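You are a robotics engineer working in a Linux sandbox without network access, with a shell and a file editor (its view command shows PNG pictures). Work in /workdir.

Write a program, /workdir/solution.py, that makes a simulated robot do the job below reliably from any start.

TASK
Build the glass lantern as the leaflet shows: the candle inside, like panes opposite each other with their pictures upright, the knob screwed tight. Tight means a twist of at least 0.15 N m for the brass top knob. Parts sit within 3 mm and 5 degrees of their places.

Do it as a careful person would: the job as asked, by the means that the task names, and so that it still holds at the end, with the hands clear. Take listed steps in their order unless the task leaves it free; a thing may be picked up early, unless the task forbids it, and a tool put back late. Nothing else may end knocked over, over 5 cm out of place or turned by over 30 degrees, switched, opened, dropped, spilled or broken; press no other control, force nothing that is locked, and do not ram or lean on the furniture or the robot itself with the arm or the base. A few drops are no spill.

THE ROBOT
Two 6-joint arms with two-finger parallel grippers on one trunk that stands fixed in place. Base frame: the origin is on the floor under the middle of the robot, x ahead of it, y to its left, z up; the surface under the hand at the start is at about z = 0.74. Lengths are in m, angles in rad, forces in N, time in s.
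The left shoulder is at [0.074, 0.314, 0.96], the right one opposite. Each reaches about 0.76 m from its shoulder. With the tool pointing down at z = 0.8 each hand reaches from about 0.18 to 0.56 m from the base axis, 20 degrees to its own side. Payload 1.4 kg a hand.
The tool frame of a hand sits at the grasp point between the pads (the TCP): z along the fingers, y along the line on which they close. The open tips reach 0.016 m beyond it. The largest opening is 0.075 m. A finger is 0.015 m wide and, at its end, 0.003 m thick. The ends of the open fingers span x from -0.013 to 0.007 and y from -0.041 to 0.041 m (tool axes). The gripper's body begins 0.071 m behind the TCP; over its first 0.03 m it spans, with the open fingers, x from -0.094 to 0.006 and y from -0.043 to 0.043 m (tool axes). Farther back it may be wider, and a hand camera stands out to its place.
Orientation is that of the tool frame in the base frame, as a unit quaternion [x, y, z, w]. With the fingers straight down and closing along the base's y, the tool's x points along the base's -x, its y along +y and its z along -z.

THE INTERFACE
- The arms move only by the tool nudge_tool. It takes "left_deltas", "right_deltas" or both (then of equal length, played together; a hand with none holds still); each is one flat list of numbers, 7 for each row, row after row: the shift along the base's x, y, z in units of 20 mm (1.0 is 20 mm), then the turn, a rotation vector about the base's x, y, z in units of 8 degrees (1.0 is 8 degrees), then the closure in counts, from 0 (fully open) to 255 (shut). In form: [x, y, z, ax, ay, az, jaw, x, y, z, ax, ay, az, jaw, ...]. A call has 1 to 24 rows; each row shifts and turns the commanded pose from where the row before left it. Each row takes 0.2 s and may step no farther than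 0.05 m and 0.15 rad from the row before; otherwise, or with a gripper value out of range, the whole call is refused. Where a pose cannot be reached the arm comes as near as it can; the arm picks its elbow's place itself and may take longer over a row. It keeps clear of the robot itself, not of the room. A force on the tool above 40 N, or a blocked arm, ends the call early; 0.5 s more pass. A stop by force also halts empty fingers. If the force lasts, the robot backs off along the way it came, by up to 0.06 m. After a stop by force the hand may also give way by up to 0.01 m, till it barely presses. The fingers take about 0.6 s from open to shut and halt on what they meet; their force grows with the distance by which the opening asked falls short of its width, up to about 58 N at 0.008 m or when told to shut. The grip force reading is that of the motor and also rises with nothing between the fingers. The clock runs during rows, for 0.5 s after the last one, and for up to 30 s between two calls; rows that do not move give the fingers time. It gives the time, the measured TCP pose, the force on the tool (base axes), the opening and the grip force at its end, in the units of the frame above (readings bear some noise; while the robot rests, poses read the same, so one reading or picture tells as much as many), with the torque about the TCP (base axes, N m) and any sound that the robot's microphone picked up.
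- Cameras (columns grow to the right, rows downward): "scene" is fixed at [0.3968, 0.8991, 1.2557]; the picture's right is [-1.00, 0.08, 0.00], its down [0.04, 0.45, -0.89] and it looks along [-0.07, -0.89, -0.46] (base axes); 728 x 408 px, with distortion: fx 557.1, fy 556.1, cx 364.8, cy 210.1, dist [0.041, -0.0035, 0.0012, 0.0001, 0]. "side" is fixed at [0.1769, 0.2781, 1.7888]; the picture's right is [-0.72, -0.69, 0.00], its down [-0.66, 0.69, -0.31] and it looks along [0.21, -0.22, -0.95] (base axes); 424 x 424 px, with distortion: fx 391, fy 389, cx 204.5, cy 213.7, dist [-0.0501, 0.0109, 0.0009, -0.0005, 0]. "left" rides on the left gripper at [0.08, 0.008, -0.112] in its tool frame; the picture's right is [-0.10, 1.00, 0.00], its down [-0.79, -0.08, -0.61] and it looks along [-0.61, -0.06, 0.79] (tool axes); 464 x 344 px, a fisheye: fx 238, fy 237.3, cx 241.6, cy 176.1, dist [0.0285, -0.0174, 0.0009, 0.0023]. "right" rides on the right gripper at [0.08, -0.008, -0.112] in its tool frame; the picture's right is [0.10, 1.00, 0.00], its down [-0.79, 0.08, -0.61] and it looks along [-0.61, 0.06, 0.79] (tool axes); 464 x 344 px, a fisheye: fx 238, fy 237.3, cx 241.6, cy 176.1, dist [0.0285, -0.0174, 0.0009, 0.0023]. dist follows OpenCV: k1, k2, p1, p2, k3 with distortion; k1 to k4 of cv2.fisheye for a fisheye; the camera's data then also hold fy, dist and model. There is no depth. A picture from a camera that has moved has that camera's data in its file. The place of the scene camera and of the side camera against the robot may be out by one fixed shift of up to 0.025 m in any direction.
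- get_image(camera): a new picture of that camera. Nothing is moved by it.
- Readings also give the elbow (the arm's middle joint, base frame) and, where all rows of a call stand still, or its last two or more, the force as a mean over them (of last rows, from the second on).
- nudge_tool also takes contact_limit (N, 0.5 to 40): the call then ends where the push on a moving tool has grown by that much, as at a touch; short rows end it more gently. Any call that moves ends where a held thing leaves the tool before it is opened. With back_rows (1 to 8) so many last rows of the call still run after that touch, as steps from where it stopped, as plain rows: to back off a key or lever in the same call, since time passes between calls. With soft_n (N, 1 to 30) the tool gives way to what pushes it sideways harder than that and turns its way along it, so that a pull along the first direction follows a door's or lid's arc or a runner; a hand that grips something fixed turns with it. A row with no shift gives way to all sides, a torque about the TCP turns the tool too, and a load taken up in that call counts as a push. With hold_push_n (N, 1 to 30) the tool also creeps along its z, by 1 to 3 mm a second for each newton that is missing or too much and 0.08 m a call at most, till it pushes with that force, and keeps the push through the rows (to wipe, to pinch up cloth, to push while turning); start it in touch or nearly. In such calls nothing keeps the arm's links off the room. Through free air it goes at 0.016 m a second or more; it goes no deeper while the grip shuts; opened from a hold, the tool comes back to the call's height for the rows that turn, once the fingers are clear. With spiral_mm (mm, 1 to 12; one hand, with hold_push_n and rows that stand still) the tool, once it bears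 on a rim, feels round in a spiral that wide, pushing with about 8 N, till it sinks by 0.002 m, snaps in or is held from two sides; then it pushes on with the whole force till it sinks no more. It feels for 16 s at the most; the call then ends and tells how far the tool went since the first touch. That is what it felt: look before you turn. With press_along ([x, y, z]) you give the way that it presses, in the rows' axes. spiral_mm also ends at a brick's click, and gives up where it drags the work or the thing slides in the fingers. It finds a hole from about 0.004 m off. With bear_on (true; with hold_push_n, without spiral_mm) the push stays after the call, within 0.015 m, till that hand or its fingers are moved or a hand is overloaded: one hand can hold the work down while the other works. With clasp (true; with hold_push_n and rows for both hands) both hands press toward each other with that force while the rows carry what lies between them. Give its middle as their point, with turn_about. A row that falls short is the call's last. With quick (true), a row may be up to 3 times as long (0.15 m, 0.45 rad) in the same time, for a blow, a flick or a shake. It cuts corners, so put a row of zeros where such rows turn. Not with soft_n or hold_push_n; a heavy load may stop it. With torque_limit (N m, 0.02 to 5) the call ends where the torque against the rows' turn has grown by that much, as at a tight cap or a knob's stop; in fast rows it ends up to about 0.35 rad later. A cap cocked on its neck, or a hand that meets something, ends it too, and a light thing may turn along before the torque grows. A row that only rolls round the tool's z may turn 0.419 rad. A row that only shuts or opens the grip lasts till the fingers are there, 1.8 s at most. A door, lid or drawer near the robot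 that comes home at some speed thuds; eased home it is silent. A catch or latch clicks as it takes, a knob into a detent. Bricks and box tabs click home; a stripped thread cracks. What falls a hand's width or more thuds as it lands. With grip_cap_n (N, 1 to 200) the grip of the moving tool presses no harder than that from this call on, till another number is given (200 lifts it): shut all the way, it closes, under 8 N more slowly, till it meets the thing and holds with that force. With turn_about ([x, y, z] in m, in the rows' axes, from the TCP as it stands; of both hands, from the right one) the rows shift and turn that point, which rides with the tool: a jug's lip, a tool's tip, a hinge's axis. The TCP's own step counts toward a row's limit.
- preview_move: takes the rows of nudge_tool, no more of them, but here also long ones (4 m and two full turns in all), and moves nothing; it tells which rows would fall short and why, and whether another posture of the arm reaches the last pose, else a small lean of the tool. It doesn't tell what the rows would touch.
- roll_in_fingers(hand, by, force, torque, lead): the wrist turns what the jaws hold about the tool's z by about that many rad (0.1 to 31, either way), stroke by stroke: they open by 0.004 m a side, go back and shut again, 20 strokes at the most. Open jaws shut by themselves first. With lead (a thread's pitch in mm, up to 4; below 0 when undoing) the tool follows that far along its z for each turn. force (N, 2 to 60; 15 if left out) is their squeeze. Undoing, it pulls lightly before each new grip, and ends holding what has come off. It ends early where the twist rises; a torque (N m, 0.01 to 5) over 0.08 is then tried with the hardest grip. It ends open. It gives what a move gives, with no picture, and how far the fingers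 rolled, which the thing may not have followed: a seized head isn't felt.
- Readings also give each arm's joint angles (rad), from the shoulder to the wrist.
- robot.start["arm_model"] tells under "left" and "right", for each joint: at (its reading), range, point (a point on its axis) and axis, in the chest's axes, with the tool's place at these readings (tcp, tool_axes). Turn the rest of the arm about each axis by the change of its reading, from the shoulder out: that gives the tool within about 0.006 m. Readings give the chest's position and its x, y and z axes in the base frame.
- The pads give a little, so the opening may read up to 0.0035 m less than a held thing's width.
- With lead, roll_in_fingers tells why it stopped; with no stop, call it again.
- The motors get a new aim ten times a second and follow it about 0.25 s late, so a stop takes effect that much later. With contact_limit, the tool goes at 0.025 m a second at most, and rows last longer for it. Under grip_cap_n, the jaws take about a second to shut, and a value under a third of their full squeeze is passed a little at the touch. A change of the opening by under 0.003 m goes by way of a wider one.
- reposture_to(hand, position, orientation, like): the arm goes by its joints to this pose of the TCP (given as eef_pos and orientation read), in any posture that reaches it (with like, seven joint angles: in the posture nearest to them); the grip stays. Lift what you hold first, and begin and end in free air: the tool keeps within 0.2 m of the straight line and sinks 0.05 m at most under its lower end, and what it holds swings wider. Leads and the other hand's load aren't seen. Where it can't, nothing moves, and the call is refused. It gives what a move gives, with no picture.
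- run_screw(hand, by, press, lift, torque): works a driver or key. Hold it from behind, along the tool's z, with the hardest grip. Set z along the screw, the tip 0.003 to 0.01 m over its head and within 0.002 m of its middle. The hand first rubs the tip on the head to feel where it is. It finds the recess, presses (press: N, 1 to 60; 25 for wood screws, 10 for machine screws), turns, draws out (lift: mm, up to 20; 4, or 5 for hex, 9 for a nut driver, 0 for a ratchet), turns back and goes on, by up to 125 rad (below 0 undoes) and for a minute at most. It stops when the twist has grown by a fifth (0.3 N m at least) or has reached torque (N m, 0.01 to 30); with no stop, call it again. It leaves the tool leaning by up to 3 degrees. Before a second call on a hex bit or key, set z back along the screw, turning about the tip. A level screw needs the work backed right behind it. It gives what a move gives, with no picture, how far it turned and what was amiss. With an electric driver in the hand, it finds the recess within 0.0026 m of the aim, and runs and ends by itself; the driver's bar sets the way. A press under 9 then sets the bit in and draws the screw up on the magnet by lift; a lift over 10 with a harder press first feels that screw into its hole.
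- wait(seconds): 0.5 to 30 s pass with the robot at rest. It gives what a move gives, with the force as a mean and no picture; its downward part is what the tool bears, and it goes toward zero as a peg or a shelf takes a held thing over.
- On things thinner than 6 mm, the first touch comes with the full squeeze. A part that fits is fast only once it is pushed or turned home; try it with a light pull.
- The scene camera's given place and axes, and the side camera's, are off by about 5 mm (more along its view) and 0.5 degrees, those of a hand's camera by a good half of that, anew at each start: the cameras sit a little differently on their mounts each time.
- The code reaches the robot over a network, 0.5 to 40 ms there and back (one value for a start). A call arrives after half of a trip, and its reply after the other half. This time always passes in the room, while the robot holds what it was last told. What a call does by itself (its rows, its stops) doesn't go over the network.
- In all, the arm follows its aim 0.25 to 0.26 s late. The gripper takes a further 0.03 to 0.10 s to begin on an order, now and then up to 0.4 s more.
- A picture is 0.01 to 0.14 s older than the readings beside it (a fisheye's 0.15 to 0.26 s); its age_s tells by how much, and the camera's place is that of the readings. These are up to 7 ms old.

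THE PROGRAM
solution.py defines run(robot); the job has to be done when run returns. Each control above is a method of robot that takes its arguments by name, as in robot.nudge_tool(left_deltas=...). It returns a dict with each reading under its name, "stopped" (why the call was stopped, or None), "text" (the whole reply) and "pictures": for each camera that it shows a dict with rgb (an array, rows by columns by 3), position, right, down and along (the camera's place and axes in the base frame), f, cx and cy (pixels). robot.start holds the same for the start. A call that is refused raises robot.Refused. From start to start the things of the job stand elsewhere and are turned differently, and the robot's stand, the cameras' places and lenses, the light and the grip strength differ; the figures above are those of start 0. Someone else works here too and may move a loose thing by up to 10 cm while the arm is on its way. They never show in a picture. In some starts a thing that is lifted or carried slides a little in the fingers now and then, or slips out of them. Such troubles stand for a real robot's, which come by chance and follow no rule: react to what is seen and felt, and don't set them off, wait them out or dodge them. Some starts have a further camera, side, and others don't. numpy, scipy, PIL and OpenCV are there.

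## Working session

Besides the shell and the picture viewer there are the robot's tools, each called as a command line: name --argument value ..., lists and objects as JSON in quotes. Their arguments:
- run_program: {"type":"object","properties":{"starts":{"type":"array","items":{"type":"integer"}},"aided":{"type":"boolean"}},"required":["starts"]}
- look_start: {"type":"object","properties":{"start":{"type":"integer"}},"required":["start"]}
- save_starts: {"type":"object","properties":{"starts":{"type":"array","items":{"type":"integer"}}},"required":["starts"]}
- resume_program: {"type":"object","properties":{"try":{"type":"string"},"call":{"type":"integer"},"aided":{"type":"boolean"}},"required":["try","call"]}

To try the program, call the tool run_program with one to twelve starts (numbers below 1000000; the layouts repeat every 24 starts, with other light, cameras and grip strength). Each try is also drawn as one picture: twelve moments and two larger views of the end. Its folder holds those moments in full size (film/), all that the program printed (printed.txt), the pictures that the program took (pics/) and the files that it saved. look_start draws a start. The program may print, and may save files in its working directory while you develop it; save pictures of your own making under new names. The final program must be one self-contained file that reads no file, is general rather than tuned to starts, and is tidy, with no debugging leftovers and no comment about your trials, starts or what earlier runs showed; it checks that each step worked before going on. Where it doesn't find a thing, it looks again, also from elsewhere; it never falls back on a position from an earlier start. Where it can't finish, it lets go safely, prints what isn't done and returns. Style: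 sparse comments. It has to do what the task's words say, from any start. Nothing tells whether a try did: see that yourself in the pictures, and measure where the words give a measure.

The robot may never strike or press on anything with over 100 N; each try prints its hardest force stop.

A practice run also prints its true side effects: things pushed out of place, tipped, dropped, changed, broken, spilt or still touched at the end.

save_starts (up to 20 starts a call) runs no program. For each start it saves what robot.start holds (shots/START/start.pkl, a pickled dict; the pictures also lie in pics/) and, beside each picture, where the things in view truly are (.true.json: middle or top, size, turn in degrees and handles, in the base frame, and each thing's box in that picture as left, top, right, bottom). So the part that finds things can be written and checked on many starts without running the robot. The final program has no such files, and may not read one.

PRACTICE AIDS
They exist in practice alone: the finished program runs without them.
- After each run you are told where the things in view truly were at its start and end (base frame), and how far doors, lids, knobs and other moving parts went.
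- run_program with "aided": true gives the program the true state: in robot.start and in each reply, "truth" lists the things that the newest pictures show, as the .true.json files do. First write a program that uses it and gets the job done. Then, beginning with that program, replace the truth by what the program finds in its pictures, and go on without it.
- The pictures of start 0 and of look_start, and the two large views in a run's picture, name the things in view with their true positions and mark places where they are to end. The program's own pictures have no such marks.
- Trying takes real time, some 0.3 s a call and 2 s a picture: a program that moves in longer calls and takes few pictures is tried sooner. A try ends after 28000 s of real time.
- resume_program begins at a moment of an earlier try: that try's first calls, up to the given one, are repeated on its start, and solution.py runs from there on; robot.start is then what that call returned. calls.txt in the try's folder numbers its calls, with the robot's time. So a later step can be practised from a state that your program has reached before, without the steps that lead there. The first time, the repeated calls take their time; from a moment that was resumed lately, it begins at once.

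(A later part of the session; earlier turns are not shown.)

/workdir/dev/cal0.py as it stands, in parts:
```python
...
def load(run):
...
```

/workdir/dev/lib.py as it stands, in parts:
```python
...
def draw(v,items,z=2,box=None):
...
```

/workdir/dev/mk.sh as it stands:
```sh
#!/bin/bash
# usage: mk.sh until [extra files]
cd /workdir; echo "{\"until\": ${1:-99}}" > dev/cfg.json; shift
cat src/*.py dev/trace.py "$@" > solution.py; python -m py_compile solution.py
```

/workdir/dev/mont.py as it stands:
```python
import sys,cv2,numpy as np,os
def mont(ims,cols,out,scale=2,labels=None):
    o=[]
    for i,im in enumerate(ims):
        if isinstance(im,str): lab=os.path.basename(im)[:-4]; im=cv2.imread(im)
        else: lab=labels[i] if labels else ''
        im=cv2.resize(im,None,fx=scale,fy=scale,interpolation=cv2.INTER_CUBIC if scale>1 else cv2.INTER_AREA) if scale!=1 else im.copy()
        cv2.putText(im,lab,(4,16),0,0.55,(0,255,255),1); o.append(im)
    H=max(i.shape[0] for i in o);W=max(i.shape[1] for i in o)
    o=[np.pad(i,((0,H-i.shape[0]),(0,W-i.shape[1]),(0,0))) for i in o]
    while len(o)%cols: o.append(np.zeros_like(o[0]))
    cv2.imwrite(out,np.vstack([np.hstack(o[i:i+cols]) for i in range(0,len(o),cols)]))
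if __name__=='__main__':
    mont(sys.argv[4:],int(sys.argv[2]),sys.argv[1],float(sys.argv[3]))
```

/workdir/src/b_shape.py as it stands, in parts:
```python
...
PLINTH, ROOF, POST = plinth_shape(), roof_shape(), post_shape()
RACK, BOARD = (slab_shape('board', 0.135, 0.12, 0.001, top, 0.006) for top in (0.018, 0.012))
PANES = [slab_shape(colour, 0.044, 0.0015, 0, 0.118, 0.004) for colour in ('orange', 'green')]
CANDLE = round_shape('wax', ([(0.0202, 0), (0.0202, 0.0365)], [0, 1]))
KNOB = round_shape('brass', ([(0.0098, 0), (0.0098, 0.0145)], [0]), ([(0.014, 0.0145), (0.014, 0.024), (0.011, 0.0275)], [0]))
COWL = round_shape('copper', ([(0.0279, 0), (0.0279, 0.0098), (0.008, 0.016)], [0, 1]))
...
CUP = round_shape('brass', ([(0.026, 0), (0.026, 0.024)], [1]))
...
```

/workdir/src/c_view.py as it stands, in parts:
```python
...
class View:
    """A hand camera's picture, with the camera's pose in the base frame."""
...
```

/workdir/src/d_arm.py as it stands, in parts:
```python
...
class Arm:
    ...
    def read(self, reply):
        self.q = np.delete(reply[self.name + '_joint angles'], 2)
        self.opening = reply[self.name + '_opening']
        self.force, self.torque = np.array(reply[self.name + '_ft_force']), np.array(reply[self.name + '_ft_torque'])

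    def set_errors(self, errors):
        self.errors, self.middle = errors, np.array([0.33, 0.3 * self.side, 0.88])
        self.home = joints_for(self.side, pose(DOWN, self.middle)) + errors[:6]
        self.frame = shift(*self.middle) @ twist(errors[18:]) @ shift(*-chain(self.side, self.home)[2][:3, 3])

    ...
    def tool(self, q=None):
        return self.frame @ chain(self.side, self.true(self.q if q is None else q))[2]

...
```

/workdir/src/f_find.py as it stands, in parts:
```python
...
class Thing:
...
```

```bash
cd /workdir; cat src/i_job.py dev/trace.py dev/fake.py dev/lib.py
```

```text
# ---------------------------------------------------------------- the job

POST_SEATS = [S @ shift(0.05, 0.05, 0.026) for S in turns(4)]
PANE_SEATS = [S @ shift(0, 0.05, 0.026) for S in turns(4)]
CUP_SEAT, CANDLE_SEAT, ROOF_SEAT, COWL_SEAT, KNOB_SEAT = (up(z) for z in (0.014, 0.0175, 0.146, 0.178, 0.194))


class Builder(Hands):
    def reach(self, arm, thing, T, pitches):
        """How easily the arm brings the thing down to T, obstacles aside."""
        rise = HOLDS[thing.name].entry + HOVER
        return max(min(leeway(arm.solve(up(h) @ T @ S @ grasps(thing, pitch)[0])) for h in (0, rise)) - abs(pitch) / 200
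                   for pitch in pitches for S in turns(min(4, thing.shape.folds)))

    def in_way(self, thing, site):
        """How far the thing keeps from the plinth's edge, were the plinth at the site."""
        outline = apply(inv(site) @ thing.pose, thing.shape.rind)[:, :2]
        return abs(outline).max(1).min() - 0.07

    def sites(self):
        """Places for the lantern with room around them and within easy reach, the best first."""
        found, small = [], [self.cup, self.candle, self.cowl, self.knob]
        for x, y, yaw in itertools.product(np.arange(0.25, 0.44, 0.015), np.arange(-0.09, 0.22, 0.015), rad(np.arange(0, 90, 15))):
            T = pose(rz(yaw), [x, y, TABLE])
            room = min(0.03, apply(T, PLINTH.hull)[:, 0].min() - self.depth[0] + 0.015, self.in_way(self.roof, T))
            room = min([room] + [self.in_way(board, T) for board in self.boards if room > 0.008])
            ease = max(self.reach(arm, self.knob, T @ KNOB_SEAT, (0,)) for arm in self.arms) if room > 0.008 else 0
            if ease > 0.05:
                ease = min([ease] + [self.reach(self.left, self.panes[0], T @ seat, (0, -20, 20)) for seat in PANE_SEATS])
                ease = min(ease, self.reach(self.right, self.roof, T @ ROOF_SEAT, (0, -20, 20)), 0.2)
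                crowd = [thing for thing in small if self.in_way(thing, T) < 0.022]
                found.append((ease + 2 * room - 0.03 * len(crowd) - 0.03 * norm((T - self.plinth.pose)[:3, 3]), ease, room, crowd, T))
        return sorted(found, key=lambda item: -item[0])

    def spots(self, thing, site):
        """Free level places for a part, those that both arms reach best first."""
        found, radius = [], thing.shape.bounds[1][0]
        for x, y in itertools.product(np.arange(self.depth[0] + radius + 0.025, 0.56, 0.02), np.arange(-0.45, 0.3, 0.02)):
            place = np.array([x, y, TABLE + 0.011])
            rack, board = (board.distance(place - 0.005 * Z)[0] for board in self.boards)
            inside = (self.boards[1].shape.bounds[1] - abs(apply(inv(self.boards[1].pose), place)))[:2].min()
            room = min(other.distance(place + 0.008 * Z)[0] for other in self.things + self.fixtures[1:] if other is not thing)
            room = min(room, rack, abs(apply(inv(site), place)[:2]).max() - 0.09, board + 0.01 if inside < 0 else inside + 0.02) - radius
            if room > 0.022:
                cost = max(np.hypot(x - 0.06, y - 0.3), np.hypot(x - 0.06, y + 0.3)) - min(room, 0.05)
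                found.append((cost, shift(x, y, TABLE + 0.012 * (inside > 0))))
        return [T for _, T in sorted(found, key=lambda item: item[0])]

    def fetch(self, thing, goal, rise, steepest=None):
        """Picks the thing up with a grasp that suits the goal too, or returns None if there is no such grasp."""
        for _ in range(4):
            plan = self.plan(thing, goal, rise, self.arms, steepest)
            if plan is None or self.pick(thing, plan):
                return plan
        raise Trouble('the %s keeps moving' % thing.name)

    def stage(self, thing, site, suits=lambda: True):
        """Moves the thing to a free spot that suits."""
        for T in self.spots(thing, site)[:40]:
            thing.pose, was = T, thing.pose
            good, thing.pose = suits(), was
            plan = good and self.fetch(thing, T, 0.025)
            if plan:
                return self.set_down(plan.arm, plan.end)
        raise Trouble('no spot for the %s' % thing.name)

    def place_plinth(self):
        *_, crowd, site = self.sites()[0]
        for thing in crowd:
            self.stage(thing, site)
        plan = self.fetch(self.plinth, site, 0.03)
        self.set_down(plan.arm, plan.end)
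        for view in self.look_at(self.left, self.plinth, 0.26, 3) + self.look_at(self.right, self.plinth, 0.26, 2):
            view.place()
            fit = search([view], PLINTH, [self.plinth.pose], 0.01, [0.01] * 3 + [0.05] * 3, self.others(self.plinth))
            if fit.match > 0.75:
                self.calibration.add(view, self.plinth, fit)

    def bring(self, thing, seat):
        """Picks the part up for its seat, by way of a free spot where one grasp will not do."""
        task = thing, self.plinth.pose @ seat, HOLDS[thing.name].entry + HOVER
        steepest = 0 if thing is self.knob else None
        plan = self.fetch(*task, steepest)
        if plan is None:
            self.stage(thing, self.plinth.pose, lambda: self.plan(*task, self.arms, steepest))
            plan = self.fetch(*task, steepest)
        if plan is None:
            raise Trouble('no way to carry the %s' % thing.name)
        return plan

    def fit_in(self, thing, seat):
        plan = self.bring(thing, seat)
        seat = aligned(seat, inv(self.plinth.pose) @ plan.end, thing.shape.folds)
        self.insert(plan.arm, seat)
        thing.seat, thing.pose = seat, self.plinth.pose @ seat
        self.release(plan.arm)

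    def steps_of_job(self):
        steps = [self.survey, self.place_plinth, lambda: self.fit_in(self.cup, CUP_SEAT), lambda: self.fit_in(self.candle, CANDLE_SEAT)]
        steps += [lambda k=k: self.fit_in(self.posts[k], POST_SEATS[k]) for k in range(4)]
        steps += [lambda k=k: self.fit_in(self.panes[k], PANE_SEATS[k]) for k in range(4)]
        return steps + [lambda: self.fit_in(self.roof, ROOF_SEAT), lambda: self.fit_in(self.cowl, COWL_SEAT)]


# ================= dev only
import pickle,sys,os,time,glob,traceback,json
np.set_printoptions(precision=1,suppress=True,linewidth=220)
SHAPES={'plinth':PLINTH,'roof':ROOF,'post':POST,'rack':RACK,'board':BOARD,'pane0':PANES[0],'pane1':PANES[1],'cup':CUP,'candle':CANDLE,'cowl':COWL,'knob':KNOB}
TRUE={'lantern plinth':'plinth','lantern roof':'roof','pane board':'rack','roof board':'board','grooved post':'post','starfish pane':'pane','sand dollar pane':'pane','brass candle cup':'cup','stub candle':'candle','copper cowl':'cowl','brass top knob':'knob'}
CLASSES={c.__name__:c for c in(Thing,Arm,Calibration,View,Builder,Shape,Solid)}
def shape_name(s): return next((k for k,v in SHAPES.items() if v is s),None)
def _new(n): return object.__new__(CLASSES[n])
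class Pk(pickle.Pickler):
    def persistent_id(s,o):
        if isinstance(o,Rec): return 'robot'
        if isinstance(o,Shape) and shape_name(o): return 'S'+shape_name(o)
        if o is _new: return 'new'
    def reducer_override(s,o):
        if type(o).__name__ in CLASSES:
            d=o.__dict__
            if isinstance(o,View): d={k:v for k,v in d.items() if k in('arm','q','opening','call')}
            return _new,(type(o).__name__,),d
        return NotImplemented
def restore(f,robot):
    u=pickle.Unpickler(open(f,'rb'));u.persistent_load=lambda i:robot if i=='robot' else _new if i=='new' else SHAPES[i[1:]];return u.load()
class Rec:
    def __init__(s,robot): s._r=robot;s.start=robot.start;s.Refused=robot.Refused;s.n=0;s.last=robot.start;s.truth=[];s.moves=[]
    def __getattr__(s,n):
        f=getattr(s._r,n)
        def g(**k):
            r=f(**k);s.n+=1
            if n=='get_image': s.truth=r.get('truth') or []
            else:
                s.last=r;s.moves.append((s.n,n,k,{a:b for a,b in r.items() if a not in('pictures','truth')}))
                if r.get('stopped') or n!='nudge_tool' or any(w in r['text'] for w in('reach','sound','heard','click','thud')): log('  !!',n,r.get('stopped'),'|',' '.join(l for l in r['text'].split('\n') if not l.startswith(('left_','right_','chest','clock')))[:420])
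            return r
        return g
R=None;LOG=None;VIEWS=[];DRAWN=[]
def log(*a): print('%d'%R.n,*a,file=LOG,flush=True)
def err(t):
    c=[x for x in R.truth if TRUE.get(x['name'])==t.name]
    if not c: return ''
    m=apply(t.pose,np.array([0,0,{'plinth':.013,'roof':.029,'candle':.0185}.get(t.name,t.shape.middle[2])]));x=min(c,key=lambda x:norm(m-x['centre']))
    return 'err%s t%.0f/%d'%((m-x['centre'])*1e3,np.degrees(lean(t.pose)),x['tilt'])
def mm(T): x=untwist(T);return '%s%s'%(x[:3]*1e3,np.degrees(x[3:]))
def wrap(cls,name,after):
    f=getattr(cls,name,None)
    if f is None: return
    def g(s,*a,**k):
        t=time.process_time();r=f(s,*a,**k);after(s,r,time.process_time()-t,*a,**k);return r
    setattr(cls,name,g)
def drawn(v,t,T=None): DRAWN.append((v.call,shape_name(t.shape),inv(v.tool)@(t.pose if T is None else T)))
def w_look(s,v,dt):
    v.call=R.n;VIEWS.append(dict(call=R.n,side=s.side,q=v.q,opening=v.opening,errors=s.errors,mount=s.mount,tint=s.tint,truth=R.truth,held=s.held and s.held.name,grip=s.grip,tool=v.tool,things=[(t.name,shape_name(t.shape),t.pose) for t in B.things+B.boards],pic=dict(f=v.focal[0],fy=v.focal[1],cx=v.centre[0],cy=v.centre[1],dist=v.dist[:-1][::-1])))
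wrap(Arm,'look',w_look)
_search=search
def search(*a,**k):
    global LASTFIT
    LASTFIT=_search(*a,**k);return LASTFIT
def w_resight(s,r,dt,t,views,*a,**k): drawn(views[-1],t,LASTFIT.pose);log('  resight',t.name,r,'m%.2f f%.2f n%d'%(LASTFIT.match,LASTFIT.fill,LASTFIT.count),err(t),'%.1fs'%dt)
wrap(Builder,'resight',w_resight)
def w_held(s,f,dt,v,*a,**k): t=v.arm.held;drawn(v,t);log('  held',t.name,'m%.2f n%d'%(f.match,f.count),'grip',mm(inv(v.arm.grip)@pose(DOWN)),'op%.1f'%(v.opening*1e3),err(t))
wrap(Builder,'sight_held',w_held)
def w_lantern(s,f,dt,v,*a,**k):
    drawn(v,s.plinth,f.pose);t=v.arm.held;o=''
    if t is not None and SEAT is not None: o='off'+mm(inv(s.plinth.pose@SEAT)@t.pose)
    log('  lantern m%.2f n%d'%(f.match,f.count),err(s.plinth),o)
wrap(Builder,'sight_lantern',w_lantern)
SEAT=None;_insert=Builder.insert
def insert(s,arm,seat,*a,**k):
    global SEAT
    SEAT=seat;log(' insert',arm.held.name);r=_insert(s,arm,seat,*a,**k);log(' inserted',arm.held and mm(inv(s.plinth.pose@seat)@arm.held.pose),'F',arm.force);return r
Builder.insert=insert
def w_plan(s,p,dt,t,*a,**k): log(' plan',t.name,p and '%s cost %.2f pitch %.0f'%(p.arm.name,p.cost,np.degrees(np.arctan2(-p.grasp[0,2],-p.grasp[2,2]))),'%.1fs'%dt)
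wrap(Builder,'plan',w_plan)
wrap(Builder,'route',lambda s,r,dt,*a:(len(r)>1 or dt>1) and log('  route',len(r),'%.1fs'%dt))
wrap(Builder,'sites',lambda s,r,dt,*a,**k:log(' sites',len(r),[('%.2f %.2f %.3f'%x[:3],[t.name for t in x[3]],mm(x[-1])) for x in r[:1]],'%.1fs'%dt))
def run(robot):
    global R,LOG,B
    cv2.setNumThreads(1);R=Rec(robot);LOG=open('log.txt','w');cfg=json.load(open('/workdir/dev/cfg.json'));first=0
    key=lambda r:np.r_[r['left_joint angles'],r['right_joint angles']]
    if robot.start['clock']>0:
        I=[pickle.load(open(f,'rb')) for f in glob.glob('/workdir/dev/states/*.idx')];i=min(I,key=lambda i:norm(i['key']-key(robot.start))+abs(i['clock']-robot.start['clock'])*1e-4)
        B=restore(i['file'],R);R.n=i['call'];first=i['step'];log('RESUMED',i['file'],norm(i['key']-key(robot.start)))
    else: B=Builder(R)
    try:
        for k,step in list(enumerate(B.steps_of_job()))[first:cfg['until']]:
            t0=time.process_time();step();f=os.path.abspath('state%d.pkl'%(k+1))
            R.wait(seconds=.5) if False else None
            Pk(open(f,'wb')).dump(B);call=R.moves[-1][0]
            pickle.dump(dict(file=f,key=key(R.last),clock=R.last['clock'],call=call,step=k+1),open('/workdir/dev/states/%s_%d.idx'%(os.path.basename(os.getcwd()),k+1),'wb'))
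            log('STEP',k,'done; resume at call',call,'clock %.0f cpu %.0f'%(R.last['clock'],time.process_time()-t0))
        print('ended')
    except Exception as e:
        log(traceback.format_exc()[-900:]);print('FAILED',k,repr(e));Pk(open('statefail.pkl','wb')).dump(B)
    finally: pickle.dump((VIEWS,DRAWN,R.moves),open('trace.pkl','wb'))
# offline smoke test: survey pictures of a recorded run, then an ideal arm without pictures
import sys,pickle,os,numpy as np
os.makedirs('/tmp/fake',exist_ok=True);os.chdir('/tmp/fake')
exec(open('/workdir/solution.py').read())
def surveyed(s):
    global R,LOG,B
    L=pickle.load(open(f'/workdir/runs/006_start{s}/log.pkl','rb'));P=[];last=None
    for n,k,r in L:
        if n=='get_image': P.append((last,r))
        else: last=r
    class F:
        start=L[0][2];Refused=Exception
        def get_image(s,camera): l,r=P.pop(0);B.left.read(l);B.right.read(l);return r
    R=Rec(F());LOG=sys.stdout;B=Builder(R);B.travel=lambda *a:None;B.survey();del B.travel
    for a in B.arms: a.q=a.aim=a.solve(spot(a,*PARKED))
    R.truth=L[0][2]['truth'];return B
if 'fake' in sys.argv[0]:
  for s in sys.argv[1:]:
    B=surveyed(int(s));print(s,*[t.name+' '+err(t) for t in B.things if t.name not in('post','pane') and (abs(float(err(t).split('t')[1].split('/')[0])-float(err(t).split('/')[1]))>6 or max(map(abs,map(float,err(t)[4:].split(']')[0].split())))>4)])
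    S=B.sites();LOG=open('/dev/null','w');o=[];t0=time.time()
    if not S: continue
    def pick(t,p): o.append('%s:%s%.0f/%.1f'%(t.name,p.arm.name[0],np.degrees(np.arctan2(-p.grasp[0,2],-p.grasp[2,2]))+.01,p.cost));B.cur=t;return True
    def sd(arm,g): B.cur.pose=g;o.append('->%.2f,%.2f'%tuple(g[:2,3]))
    B.pick,B.set_down,B.look_at=pick,sd,lambda *a:[]
    try: B.place_plinth()
    except Exception as e: o.append('!!'+repr(e))
    for t,seat in[(B.cup,CUP_SEAT),(B.candle,CANDLE_SEAT)]+list(zip(B.posts,POST_SEATS))+list(zip(B.panes,PANE_SEATS))+[(B.roof,ROOF_SEAT),(B.cowl,COWL_SEAT),(B.knob,KNOB_SEAT)]:
        try: B.bring(t,seat)
        except Trouble as e: o.append('!!'+str(e))
        t.seat=seat;t.pose=B.plinth.pose@seat
    print('   ',*o,'%.0fs'%(time.time()-t0))
import sys,glob,pickle,time
sys.path.insert(0,'/workdir/dev')
from mont import mont
for f in sorted(glob.glob('/workdir/src/*.py')): exec(compile(open(f).read(),f,'exec'))
np.set_printoptions(precision=2,suppress=True,linewidth=200)
def draw(v,items,z=2,box=None):
    im=cv2.resize(v.rgb[...,::-1],None,fx=z,fy=z,interpolation=cv2.INTER_CUBIC);allp=[np.zeros((0,2))]
    for it in items:
        sh,T=it[:2];col=it[2] if len(it)>2 else (0,255,0)
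        P=apply(T,sh.contour(apply(inv(T),v.eye))[0]);uv=v.project(P[v.sees(P,it[3] if len(it)>3 else ())]);allp.append(uv)
        for p in (uv+0.5)*z-0.5: cv2.circle(im,(int(p[0]*16),int(p[1]*16)),10,col,-1,cv2.LINE_AA,4)
    if box:
        allp=np.vstack(allp);c=(allp.mean(0)*z).astype(int) if len(allp) else np.array([box,box]);x=np.clip(c[0]-box//2,0,im.shape[1]-box);y=np.clip(c[1]-box//2,0,im.shape[0]-box);im=im[y:y+box,x:x+box]
    return im
def pics(run):
    """(hand, picture, opening, truth, tag) of a run, old or new log format"""
    L=pickle.load(open(f'/workdir/runs/{run}/log.pkl','rb'));out=[]
    if len(L[0])==2:
        last=L[0][1]
        for e in L:
            if e[0]=='move': last=e[1]
            if e[0]=='pic' and e[2] in('left','right'): out.append((e[2],e[1]['pictures'][e[2]],last[e[2]+'_opening'],e[1].get('truth'),e[3]))
        return out,L[0][1]
    last=L[0][2]
    for n,k,r in L:
        if 'left_opening' in r: last=r
        if n=='get_image' and k['camera'] in('left','right'): h=k['camera'];out.append((h,r['pictures'][h],last[h+'_opening'],r.get('truth'),''))
    return out,L[0][2]
def pfit(vs,Ts,make,p,sched=(3,2,2,1.5,1,1,1),prior=0.003,spread=(.01,)*3+(.1,)*3,T0=None):
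    """shape parameters, with one pose for each group of views"""
    p=np.array(p,float);p0=p.copy();n=len(p);T0=T0 or list(Ts);L=np.diag(1/np.array(spread)**2)
    for sg in sched:
        sh=make(*p);sh2=[make(*(p+2e-6*e)) for e in np.eye(n)]
        A=np.eye(n)/np.array(prior)**2;B=-A@(p-p0);keep=[];rms=[]
        for g,T,S in zip(vs,Ts,T0):
            H=np.zeros((n+6,n+6));b=np.zeros(n+6);H[n:,n:]=L;b[n:]=-L@untwist(inv(S)@T)
            for v in g:
                eye=apply(inv(T),v.eye);P=sh.contour(eye)[0];P2=[s.contour(eye)[0] for s in sh2]
                if any(len(x)!=len(P) for x in P2): continue
                ok=v.sees(apply(T,P));r,w,J=v.edge_terms(sh,T,sg)
                if not len(r): continue
                w=w/(1+(r/0.5/sg)**2)/0.5**2;J=np.c_[np.array([((x-P)[ok]*J[:,:3]).sum(1)/2e-6 for x in P2]).T,J]
                H+=J.T@(J*w[:,None]);b+=J.T@(w*r);rms.append(np.median(abs(r)))
            K=np.linalg.inv(H[n:,n:]);A+=H[:n,:n]-H[:n,n:]@K@H[n:,:n];B+=b[:n]-H[:n,n:]@K@b[n:];keep.append((K,H[n:,:n],b[n:]))
        x=np.linalg.solve(A,B);p=p+x
        for j,(K,C,b) in enumerate(keep): Ts[j]=Ts[j]@twist(K@(b-C@x))
    print('p',p*1e3,'\nsd',np.sqrt(np.diag(np.linalg.inv(A)))*1e3,'med',np.median(rms),np.max(rms),len(rms));return p,Ts
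PAL={'dark':(40,40,140),'wood':(0,120,200),'board':(170,220,240),'copper':(255,0,255),'brass':(0,255,255),'wax':(255,255,255),'green':(0,200,0),'table':(140,100,60)}
def classes(v):
    return np.clip(sum(v.mask(k)[...,None]*np.array(c) for k,c in PAL.items()),0,255).astype(np.uint8)
```

```bash
cd /workdir; mkdir -p dev/states; dev/mk.sh 14; ls runs; cat dev/cfg.json
```

```text
003_start0
004_start11
004_start14
004_start23
004_start9
005_start3
006_start24
006_start25
006_start26
006_start27
006_start28
006_start29
006_start30
006_start31
006_start32
006_start33
006_start34
006_start35
{"until": 14}
```

run_program --starts '[32]' --aided true

```text
start 32: the program ran to its end; ended at 393 s after 297 calls; force stops 0; side effects: none; picture: runs/007_start32/film.png
truly, at the start (base frame, m): lantern plinth middle [0.409, 0.143, 0.753], turned 132.0 degrees; grooved post middle [0.304, 0.343, 0.818], turned -86.0 degrees; grooved post middle [0.368, 0.347, 0.818], turned -86.0 degrees; grooved post middle [0.432, 0.351, 0.818], turned -86.0 degrees; grooved post middle [0.496, 0.355, 0.818], turned -86.0 degrees; sand dollar pane middle [0.363, 0.467, 0.805], turned -86.0 degrees; starfish pane middle [0.3, 0.463, 0.805], turned -86.0 degrees; starfish pane middle [0.427, 0.471, 0.805], turned -86.0 degrees; sand dollar pane middle [0.491, 0.475, 0.805], turned -86.0 degrees; brass candle cup middle [0.233, 0.22, 0.752], turned 40.0 degrees; stub candle middle [0.236, 0.051, 0.758], turned 133.0 degrees; lantern roof middle [0.502, -0.039, 0.778], turned -93.0 degrees; copper cowl middle [0.486, -0.286, 0.76], turned 165.0 degrees; brass top knob middle [0.232, -0.14, 0.754], turned -42.0 degrees; pane board middle [0.395, 0.429, 0.749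], turned -86.0 degrees; roof board middle [0.404, -0.18, 0.746], turned -90.0 degrees
truly, at the end (base frame, m): lantern plinth middle [0.323, 0.121, 0.753], turned 120.0 degrees; grooved post middle [0.342, 0.19, 0.826], turned -150.0 degrees; grooved post middle [0.255, 0.14, 0.826], turned -150.0 degrees; grooved post middle [0.304, 0.053, 0.826], turned -150.0 degrees; grooved post middle [0.391, 0.103, 0.826], turned -150.0 degrees; sand dollar pane middle [0.364, 0.467, 0.805], turned -86.0 degrees; starfish pane middle [0.3, 0.463, 0.805], turned -86.0 degrees; starfish pane middle [0.428, 0.471, 0.805], turned -86.0 degrees; sand dollar pane middle [0.492, 0.475, 0.805], turned -86.0 degrees; brass candle cup middle [0.323, 0.122, 0.766], turned 25.0 degrees; stub candle middle [0.323, 0.122, 0.776], turned 163.0 degrees; lantern roof middle [0.502, -0.039, 0.778], turned -93.0 degrees; copper cowl middle [0.486, -0.286, 0.76], turned 165.0 degrees; brass top knob middle [0.232, -0.14, 0.754], turned -42.0 degrees; pane board middle [0.395, 0.429, 0.749], turned -86.0 degrees; roof board middle [0.404, -0.18, 0.746], turned -90.0 degrees
FAILED 8 Trouble('the pane is not where it was')
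```

```bash
cd /workdir; cat runs/007_start32/log.txt | cut -c1-200
```

```text
34 STEP 0 done; resume at call 33 clock 53 cpu 7
34  sites 650 [('0.26 0.20 0.030', [], '[325. 120. 740.][ 0.  0. 30.]')] 4.8s
34  plan plinth left cost 0.50 pitch -0 0.0s
35   route 2 0.0s
37   resight plinth True m0.85 f0.90 n325 err[ 1.6  0.  -0.7] t0/0 0.0s
39   resight plinth True m0.81 f0.90 n304 err[ 2.2  0.1 -0.7] t0/0 0.0s
46   held plinth m0.78 n261 grip [-2.  48.1 31.2][-0.1  0.   0.2] op43.3 err[1.3 0.1 1. ] t0/0
48   held plinth m0.76 n261 grip [-2.  48.1 31.2][-0.  -0.   0.3] op43.3 err[ 0.8 -1.5  0.2] t0/0
59 STEP 1 done; resume at call 58 clock 107 cpu 6
59  plan cup left cost 0.50 pitch -0 0.0s
61   resight cup True m0.64 f0.91 n138 err[ 2.7 -1.  -2.5] t2/0 0.1s
63   resight cup True m0.65 f0.86 n138 err[ 0.6  0.3 -0.4] t1/0 0.1s
73   held cup m0.52 n122 grip [-2.8 -0.5 30.1][0.3 0.2 0. ] op51.0 err[1.1 0.  0.3] t1/0
73  insert cup
73   route 2 0.0s
81   held cup m0.56 n122 grip [-3.2 -0.4 31.7][ 0.3  2.3 -0. ] op51.0 err[ 1.2 -2.3 -2.3] t2/1
81   lantern m0.84 n238 err[ 0.6 -0.9 -0.8] t0/0 off[ 1.2 -1.1 24.5][ 0.1 -1.7  0.2]
83   held cup m0.56 n124 grip [-3.3 -0.5 32.6][ 0.3  3.5 -0. ] op51.0 err[ 2.  -1.6 -3.1] t2/2
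83   lantern m0.81 n232 err[ 0.5  0.1 -0.9] t0/0 off[ 2.  -0.8 18.8][-0.2 -1.6 -0.2]
85   held cup m0.59 n122 grip [-3.1 -0.5 31.8][ 0.3  2.7 -0. ] op51.0 err[ 1.6 -0.9 -1.8] t1/4
85   lantern m0.89 n185 err[-0.   0.7 -0.8] t0/0 off[ 0.9  0.  17.9][0.1 0.8 0.2]
88   held cup m0.56 n122 grip [-3.2 -0.5 31.7][ 0.4  2.4 -0. ] op51.0 err[ 1.6 -0.  -1.1] t0/3
88   lantern m0.81 n227 err[ 0.3  1.1 -0.5] t0/0 off[-0.3 -0.5 15.3][-0. -0.  0.]
94   held cup m0.56 n124 grip [-3.2 -0.5 31.7][ 0.4  2.3 -0. ] op51.0 err[ 0.6 -0.8 -2.6] t0/3
94   lantern m0.82 n232 err[-0.3  0.2 -1.2] t0/0 off[ 0.5  0.7 17.6][-0.   0.1  0. ]
100   held cup m0.59 n123 grip [-3.2 -0.5 31.4][ 0.4  1.9 -0. ] op51.0 err[ 1.8 -0.5 -1.7] t0/3
100   lantern m0.82 n225 err[ 0.6  0.4 -0.8] t0/0 off[ 0.8 -0.4 16.1][-0.   0.4 -0.1]
101  inserted [ 1.3  0.5 -0.7][ 0.1  0.  -0.1] F [0.7 0.3 3.4]
103 STEP 2 done; resume at call 103 clock 158 cpu 1
103  plan candle left cost 0.48 pitch -0 0.0s
105   resight candle True m0.74 f0.89 n88 err[ 0.8 -2.2  0.2] t1/0 0.1s
107   resight candle True m0.81 f0.88 n88 err[ 1.6 -1.1  0.1] t0/0 0.2s
114   held candle m0.86 n70 grip [-0.4 -0.2 38.8][ 0.   1.1 -0. ] op39.8 err[ 0.3 -1.6 -0.1] t1/0
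114  insert candle
114   route 3 0.1s
119   held candle m0.79 n68 grip [-0.6 -0.3 39.6][-0.1  1.1 -0. ] op39.8 err[ 0.9 -0.5  0.3] t0/1
119   lantern m0.89 n208 err[1.  0.  0.1] t0/0 off[ 0.1  0.3 33.1][0.4 0.1 0.1]
121   held candle m0.79 n70 grip [-0.5 -0.3 39.3][-0.2  1.1 -0. ] op39.8 err[ 0.9 -0.3 -0.6] t1/1
121   lantern m0.87 n215 err[ 0.9  0.3 -0.6] t0/0 off[ 0.1 -0.  28.9][ 0.  -0.1  0.1]
122  inserted [-0.5 -0.8  0.3][-0.2 -0.  -0.3] F [ 0.1 -0.8  1.7]
124 STEP 3 done; resume at call 124 clock 189 cpu 1
124  plan post left cost 0.51 pitch -0 0.0s
124   route 2 0.0s
126   resight post True m0.84 f0.80 n122 err[ 0.5 -0.3 -0.1] t0/0 0.0s
128   resight post True m0.85 f0.80 n122 err[1.  0.7 0.6] t0/0 0.0s
135   held post m0.85 n105 grip [ -3.3  -0.3 108.5][ 0.1 -0.2 -0. ] op17.7 err[ 1.   0.6 -0.7] t1/0
135  insert post
135   route 3 0.1s
142   held post m0.87 n105 grip [ -2.8  -0.4 107.9][ 0.1  0.  -0.1] op17.7 err[ 0.3 -1.4 -0.4] t1/0
142   lantern m0.94 n201 err[ 0.7 -1.3 -0.2] t0/0 off[-0.9  0.4 26.1][-0.1 -0.3  0.3]
145   held post m0.87 n105 grip [ -2.7  -0.4 107.8][ 0.1  0.1 -0.1] op17.7 err[-0.1 -0.7 -0.1] t0/0
145   lantern m0.89 n215 err[ 0.6 -0.9 -0.2] t0/0 off[-0.1 -0.6 18.3][ 0.1 -0.2  0.2]
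150   held post m0.86 n105 grip [ -2.7  -0.4 107.8][ 0.1  0.1 -0.1] op17.7 err[ 0.7  0.4 -0.2] t0/0
150   lantern m0.88 n215 err[ 1.4  0.4 -0.2] t0/0 off[ 1.1 -1.4 16.2][-0.1 -0.2 -0. ]
156   held post m0.85 n105 grip [ -2.7  -0.4 107.8][ 0.1  0.1 -0.1] op17.7 err[ 0.5  0.9 -0. ] t1/1
156   lantern m0.88 n211 err[ 0.7  0.6 -0.6] t0/0 off[-1.2  0.1 13.7][-0.3  0.3  0. ]
162   held post m0.86 n105 grip [ -2.6  -0.4 107.7][ 0.1  0.2 -0.1] op17.7 err[1.2 0.5 0.8] t1/1
162   lantern m0.91 n195 err[ 1.6  0.2 -0. ] t0/0 off[-2.1 -2.  14. ][-0.3  0.  -0. ]
168   held post m0.85 n105 grip [ -2.6  -0.4 107.7][ 0.1  0.1 -0.1] op17.7 err[ 0.9 -1.  -0.6] t1/1
168   lantern m0.91 n205 err[ 0.5 -0.7 -0.8] t0/0 off[-0.4  1.  15.4][-0.   0.4 -0.1]
169  inserted [-0.1  0.4  0.5][ 0.1 -0.1  0.3] F [ 1.2 -1.   5.3]
171 STEP 4 done; resume at call 171 clock 241 cpu 1
171  plan post left cost 0.50 pitch -0 0.0s
171   route 2 0.0s
173   resight post True m0.86 f0.79 n122 err[ 0.5  0.7 -0.2] t0/0 0.0s
175   resight post True m0.87 f0.79 n122 err[0.2 0.7 0.8] t0/0 0.1s
181   held post m0.88 n103 grip [ -4.1  -0.4 107.7][-0.3  0.3  0.1] op17.5 err[-0.   0.7  0.2] t0/0
181  insert post
181   route 2 0.1s
189   held post m0.87 n103 grip [ -4.2  -0.4 107.8][-0.3  0.3  0.1] op17.5 err[ 1.3 -0.3 -0.4] t0/0
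189   lantern m0.91 n181 err[ 1.6 -0.   0.3] t0/0 off[-1.4  0.4 24.2][-0.2 -0.1 -0.1]
195   held post m0.85 n103 grip [ -3.9  -0.4 107.4][-0.2  0.5  0. ] op17.5 err[ 1.1 -1.2  0.2] t0/0
195   lantern m0.92 n179 err[ 1.2 -1.4  0.1] t0/0 off[-0.2  1.4 19.1][-0.2 -0.2  0.1]
198   held post m0.87 n103 grip [ -3.8  -0.4 107.3][-0.2  0.5 -0. ] op17.5 err[ 1.3 -0.2  0.5] t0/1
198   lantern m0.88 n189 err[ 0.9 -0.1 -0.2] t0/0 off[ 1.  -0.1 16.6][-0.3  0.1 -0.2]
200   held post m0.85 n103 grip [ -3.6  -0.4 107. ][-0.2  0.6 -0.1] op17.5 err[ 0.3 -0.9  0.6] t0/1
200   lantern m0.89 n180 err[ 0.7 -0.8 -0.2] t1/0 off[-1.   0.5 14.9][-0.2  0.1 -0. ]
202   held post m0.86 n103 grip [ -3.6  -0.4 106.9][-0.2  0.6 -0.1] op17.5 err[ 0.7 -0.5  0.7] t0/1
202   lantern m0.88 n186 err[ 0.6 -0.9 -0.4] t1/0 off[-0.9 -0.  15.3][-0.3  0.1 -0. ]
208   held post m0.85 n103 grip [ -3.9  -0.5 107.4][-0.2  0.5 -0.1] op17.5 err[ 1.4 -0.5  0.8] t1/1
208   lantern m0.91 n170 err[ 1.5 -0.9  0.2] t1/0 off[-2.1 -1.5 14.1][-0.2  0.2 -0.1]
209  inserted [-0.   0.8 -0.1][0.  0.1 0.3] F [-0.3  0.1  3. ]
211 STEP 5 done; resume at call 211 clock 287 cpu 1
211  plan post left cost 0.53 pitch -0 0.0s
211   route 2 0.0s
213   resight post True m0.89 f0.69 n122 err[-0.4  1.2  0. ] t0/0 0.0s
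215   resight post True m0.85 f0.76 n122 err[0.2 0.5 0.3] t0/0 0.0s
221   held post m0.86 n103 grip [ -3.   -0.3 107. ][0.1 0.1 0. ] op17.6 err[ 0.7  0.5 -0.5] t0/0
221  insert post
221   route 2 0.0s
229   held post m0.90 n103 grip [ -2.8  -0.4 106.7][ 0.2  0.2 -0.1] op17.6 err[ 1.6 -0.3 -0.6] t0/1
229   lantern m0.90 n136 err[-0.3  0.6 -0.7] t1/0 off[ 0.1  0.4 25.7][-0.2  0.2  0.4]
235   held post m0.89 n103 grip [ -2.7  -0.4 106.7][ 0.2  0.3 -0.1] op17.6 err[ 2.  -0.9 -1. ] t0/1
235   lantern m0.95 n120 err[ 1.  -0.4 -0.8] t0/0 off[-0.2 -0.1 17.2][-0.1 -0.   0.1]
236  inserted [ 0.1 -0.8  0. ][-0.1 -0.2  0. ] F [0.3 0.5 2.8]
238 STEP 6 done; resume at call 238 clock 324 cpu 1
238  plan post left cost 0.58 pitch -0 0.0s
238   route 2 0.0s
240   resight post True m0.92 f0.86 n122 err[1.4 1.3 0.4] t0/0 0.0s
242   resight post True m0.91 f0.86 n122 err[1.  0.6 1.1] t0/0 0.0s
256   held post m0.88 n105 grip [ -2.2  -0.4 108.4][-0.4 -0.1  0.1] op17.6 err[ 1.   1.9 -0.5] t0/1
256  insert post
256   route 2 0.1s
264   held post m0.81 n105 grip [ -1.8  -0.5 108. ][-0.3  0.1  0.1] op17.6 err[ 1.4 -0.6 -0.5] t0/1
264   lantern m0.87 n104 err[ 1.1 -0.8 -0.1] t0/0 off[-2.1 -1.9 21.4][0.1 0.2 0.5]
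270   held post m0.84 n105 grip [ -1.7  -0.5 108. ][-0.3  0.   0.1] op17.6 err[ 0.7 -0.9  0.1] t0/0
270   lantern m0.87 n100 err[ 0.7 -1.   0.1] t0/0 off[ 0.8 -1.7 17.7][-0.   0.3 -0.3]
273   held post m0.81 n105 grip [ -1.8  -0.5 108.1][-0.3  0.1  0.1] op17.6 err[ 2.5 -0.1 -0.7] t1/0
273   lantern m0.88 n107 err[ 2.1  0.3 -0.3] t0/0 off[ 0.7 -2.3 16.2][ 0.1 -0.1 -0.1]
279   held post m0.85 n105 grip [ -1.7  -0.5 107.9][-0.3  0.1  0.2] op17.6 err[ 1.   0.1 -0.3] t0/0
279   lantern m0.90 n100 err[ 1.5  0.4 -0.4] t1/0 off[ 0.3  1.7 16.8][ 0.2 -0.   0.1]
285   held post m0.82 n105 grip [ -1.7  -0.5 107.9][-0.2  0.1  0.2] op17.6 err[ 1.9  0.7 -0.8] t1/0
285   lantern m0.86 n105 err[ 1.5  1.2 -0.7] t0/0 off[ 0.8 -0.3 16.7][-0.  -0.1 -0. ]
291   held post m0.88 n105 grip [ -1.8  -0.5 108.1][-0.2  0.1  0.2] op17.6 err[ 1.3 -1.1 -0.1] t1/1
291   lantern m0.90 n92 err[ 1.6 -0.7 -0.9] t0/0 off[ 0.1  0.6 16.7][ 0.1 -0.4 -0. ]
292  inserted [ 0.5 -0.6  0.1][ 0.3 -0.2  0.2] F [ 0.8 -1.1  2.5]
294 STEP 7 done; resume at call 294 clock 386 cpu 1
294  plan pane left cost 0.73 pitch -0 0.0s
294   route 2 0.0s
297   resight pane False m0.34 f0.00 n98 err[-0.7 -0.6 -1.1] t3/4 0.1s
297 Traceback (most recent call last):
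  File "solution.py", line 1436, in run
    t0=time.process_time();step();f=os.path.abspath('state%d.pkl'%(k+1))
                           ~~~~^^
  File "solution.py", line 1349, in <lambda>
    steps += [lambda k=k: self.fit_in(self.panes[k], PANE_SEATS[k]) for k in range(4)]
                          ~~~~~~~~~~~^^^^^^^^^^^^^^^^^^^^^^^^^^^^^^
  File "solution.py", line 1340, in fit_in
    plan = self.bring(thing, seat)
  File "solution.py", line 1331, in bring
    plan = self.fetch(*task, steepest)
  File "solution.py", line 1301, in fetch
    if plan is None or self.pick(thing, plan):
                       ~~~~~~~~~^^^^^^^^^^^^^
  File "solution.py", line 1163, in pick
    raise Trouble('the %s is not where it was' % thing.name)
<run_path>.Trouble: the pane is not where it was
```

View /workdir/runs/007_start32/film.png

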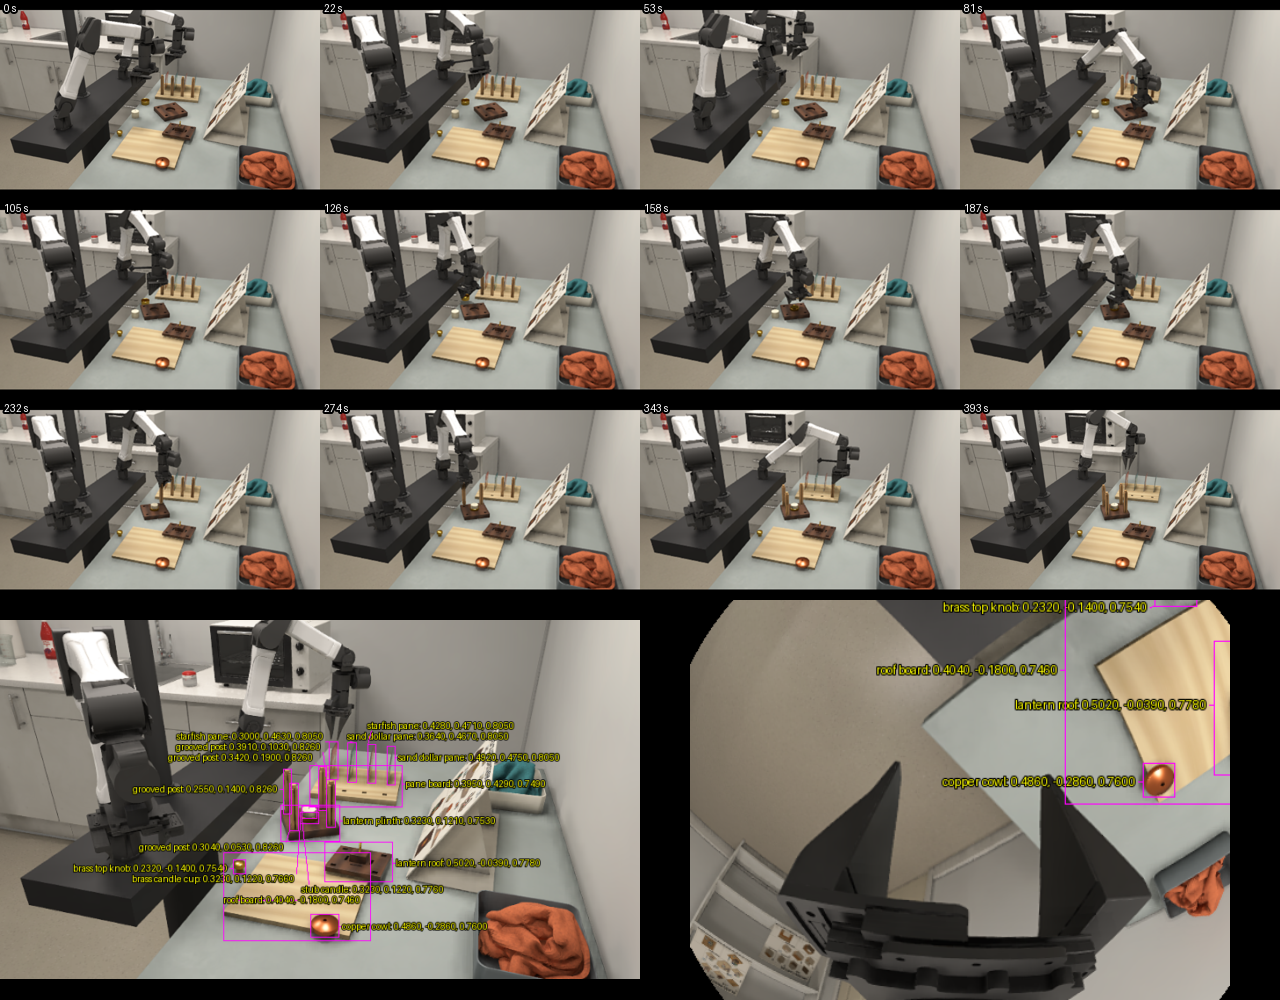

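```bash
cd /workdir; ls runs/007_start32 | head -20; ls runs/007_start32/pics | head -8; ls runs/007_start32/pics | wc -l; tail -5 runs/007_start32/calls.txt | cut -c1-200; cat runs/007_start32/pics/$(ls runs/007_start32/pics | grep json | tail -1) | head -c 900; cat dev/mont.py
```

```text
calls.txt
film
film.png
log.txt
pics
printed.txt
solution.py
state1.pkl
state2.pkl
state3.pkl
state4.pkl
state5.pkl
state6.pkl
state7.pkl
state8.pkl
statefail.pkl
trace.pkl
000_left.json
000_left.png
000_right.json
000_right.png
000_scene.json
000_scene.png
000_side.json
000_side.png
148
293 384.3 s nudge_tool
294 386.4 s nudge_tool
295 391.8 s nudge_tool
296 392.7 s nudge_tool
297 392.8 s get_image
{"position": [0.3092, 0.386, 1.0187], "right": [-0.9996, -0.0263, -0.0138], "down": [-0.0292, 0.7823, 0.6224], "along": [-0.0056, 0.6224, -0.7827], "f": 238.0, "cx": 241.6, "cy": 176.1, "fy": 237.3, "dist": [0.0285, -0.0174, 0.0009, 0.0023], "model": "fisheye", "age_s": 0.192}import sys,cv2,numpy as np,os
def mont(ims,cols,out,scale=2,labels=None):
    o=[]
    for i,im in enumerate(ims):
        if isinstance(im,str): lab=os.path.basename(im)[:-4]; im=cv2.imread(im)
        else: lab=labels[i] if labels else ''
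        im=cv2.resize(im,None,fx=scale,fy=scale,interpolation=cv2.INTER_CUBIC if scale>1 else cv2.INTER_AREA) if scale!=1 else im.copy()
        cv2.putText(im,lab,(4,16),0,0.55,(0,255,255),1); o.append(im)
    H=max(i.shape[0] for i in o);W=max(i.shape[1] for i in o)
    o=[np.pad(i,((0,H-i.shape[0]),(0,W-i.shape[1]),(0,0))) for i in o]
    while len(o)%cols: o.append(np.zeros_like(o[0]))
    cv2.imwrite(out,np.vstack([np.hstack(o[i:i+cols]) for i in range(0,len(o),cols)]))
if __name__=='__main__':
    mont(sys.argv[4:],int(sys.argv[2]),sys.argv[1],float(sys.argv[3]))
```

```bash
cd /workdir; ls runs/007_start32/pics | tail -8; head -40 runs/007_start32/calls.txt | tr '\n' ';'; cat > dev/tr.py <<'E'
# python dev/tr.py RUN out cols zoom box call...   overlays of fits on a run's pictures
import sys,types
exec(open('/workdir/dev/lib.py').read())
SH={'plinth':PLINTH,'roof':ROOF,'post':POST,'rack':RACK,'board':BOARD,'pane0':PANES[0],'pane1':PANES[1],'cup':CUP,'candle':CANDLE,'cowl':COWL,'knob':KNOB}
class Trace:
    def __init__(s,run):
        s.dir=glob.glob(f'/workdir/runs/{run}*')[0];V,s.drawn,s.moves=pickle.load(open(s.dir+'/trace.pkl','rb'));s.V={v['call']:v for v in V}
        F=[f for f in sorted(glob.glob(s.dir+'/pics/*.png')) if not f.split('/')[-1].startswith('000_')];s.files=dict(zip(sorted(s.V),F[-len(V):]))
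    def view(s,c):
        d=s.V[c];a=object.__new__(Arm);a.side=d['side'];a.set_errors(d['errors']);a.mount,a.tint,a.q,a.opening=d['mount'],d['tint'],d['q'],d['opening'];a.grip=d['grip']
        v=View(dict(d['pic'],rgb=cv2.imread(s.files[c])[...,::-1].copy()),a);v.things=[Thing(n,SH[k],T) for n,k,T in d['things']];v.truth=d['truth'];v.held=d['held'];v.call=c
        v.fits=[(SH[k],v.tool@T) for cc,k,T in s.drawn if cc==c];return v
if sys.argv[0].endswith('tr.py'):
    t=Trace(sys.argv[1]);z=float(sys.argv[4]);box=int(sys.argv[5]);ims=[];C=[(0,255,0),(255,0,255),(255,255,0),(0,0,255)]
    for c in sys.argv[6:]:
        v=t.view(int(c.rstrip('rc')));ims.append(draw(v,[] if c[-1]=='r' else [(sh,T,C[i%4]) for i,(sh,T) in enumerate(v.fits)],z,box))
    mont(ims,int(sys.argv[3]),'/workdir/v/'+sys.argv[2]+'.png',1,sys.argv[6:])
E
OMP_NUM_THREADS=1 python dev/tr.py 007 a 2 1.5 0 297 297r 81 291
```

```text
315_left.json
315_left.png
321_left.json
321_left.png
327_left.json
327_left.png
334_left.json
334_left.png
1 5.0 s nudge_tool;2 6.9 s nudge_tool;3 6.9 s get_image;4 9.1 s nudge_tool;5 9.1 s get_image;6 11.8 s nudge_tool;7 11.8 s get_image;8 14.6 s nudge_tool;9 14.6 s get_image;10 16.7 s nudge_tool;11 16.7 s get_image;12 19.3 s nudge_tool;13 19.3 s get_image;14 22.2 s nudge_tool;15 22.2 s get_image;16 26.4 s nudge_tool;17 26.4 s get_image;18 31.4 s nudge_tool;19 33.9 s nudge_tool;20 33.9 s get_image;21 36.0 s nudge_tool;22 36.1 s get_image;23 38.8 s nudge_tool;24 38.8 s get_image;25 41.6 s nudge_tool;26 41.6 s get_image;27 43.7 s nudge_tool;28 43.7 s get_image;29 46.3 s nudge_tool;30 46.3 s get_image;31 49.2 s nudge_tool;32 49.2 s get_image;33 53.4 s nudge_tool;34 53.4 s get_image;35 69.4 s nudge_tool;36 74.0 s nudge_tool;37 74.0 s get_image;38 76.0 s nudge_tool;39 76.0 s get_image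;40 77.2 s nudge_tool;
```

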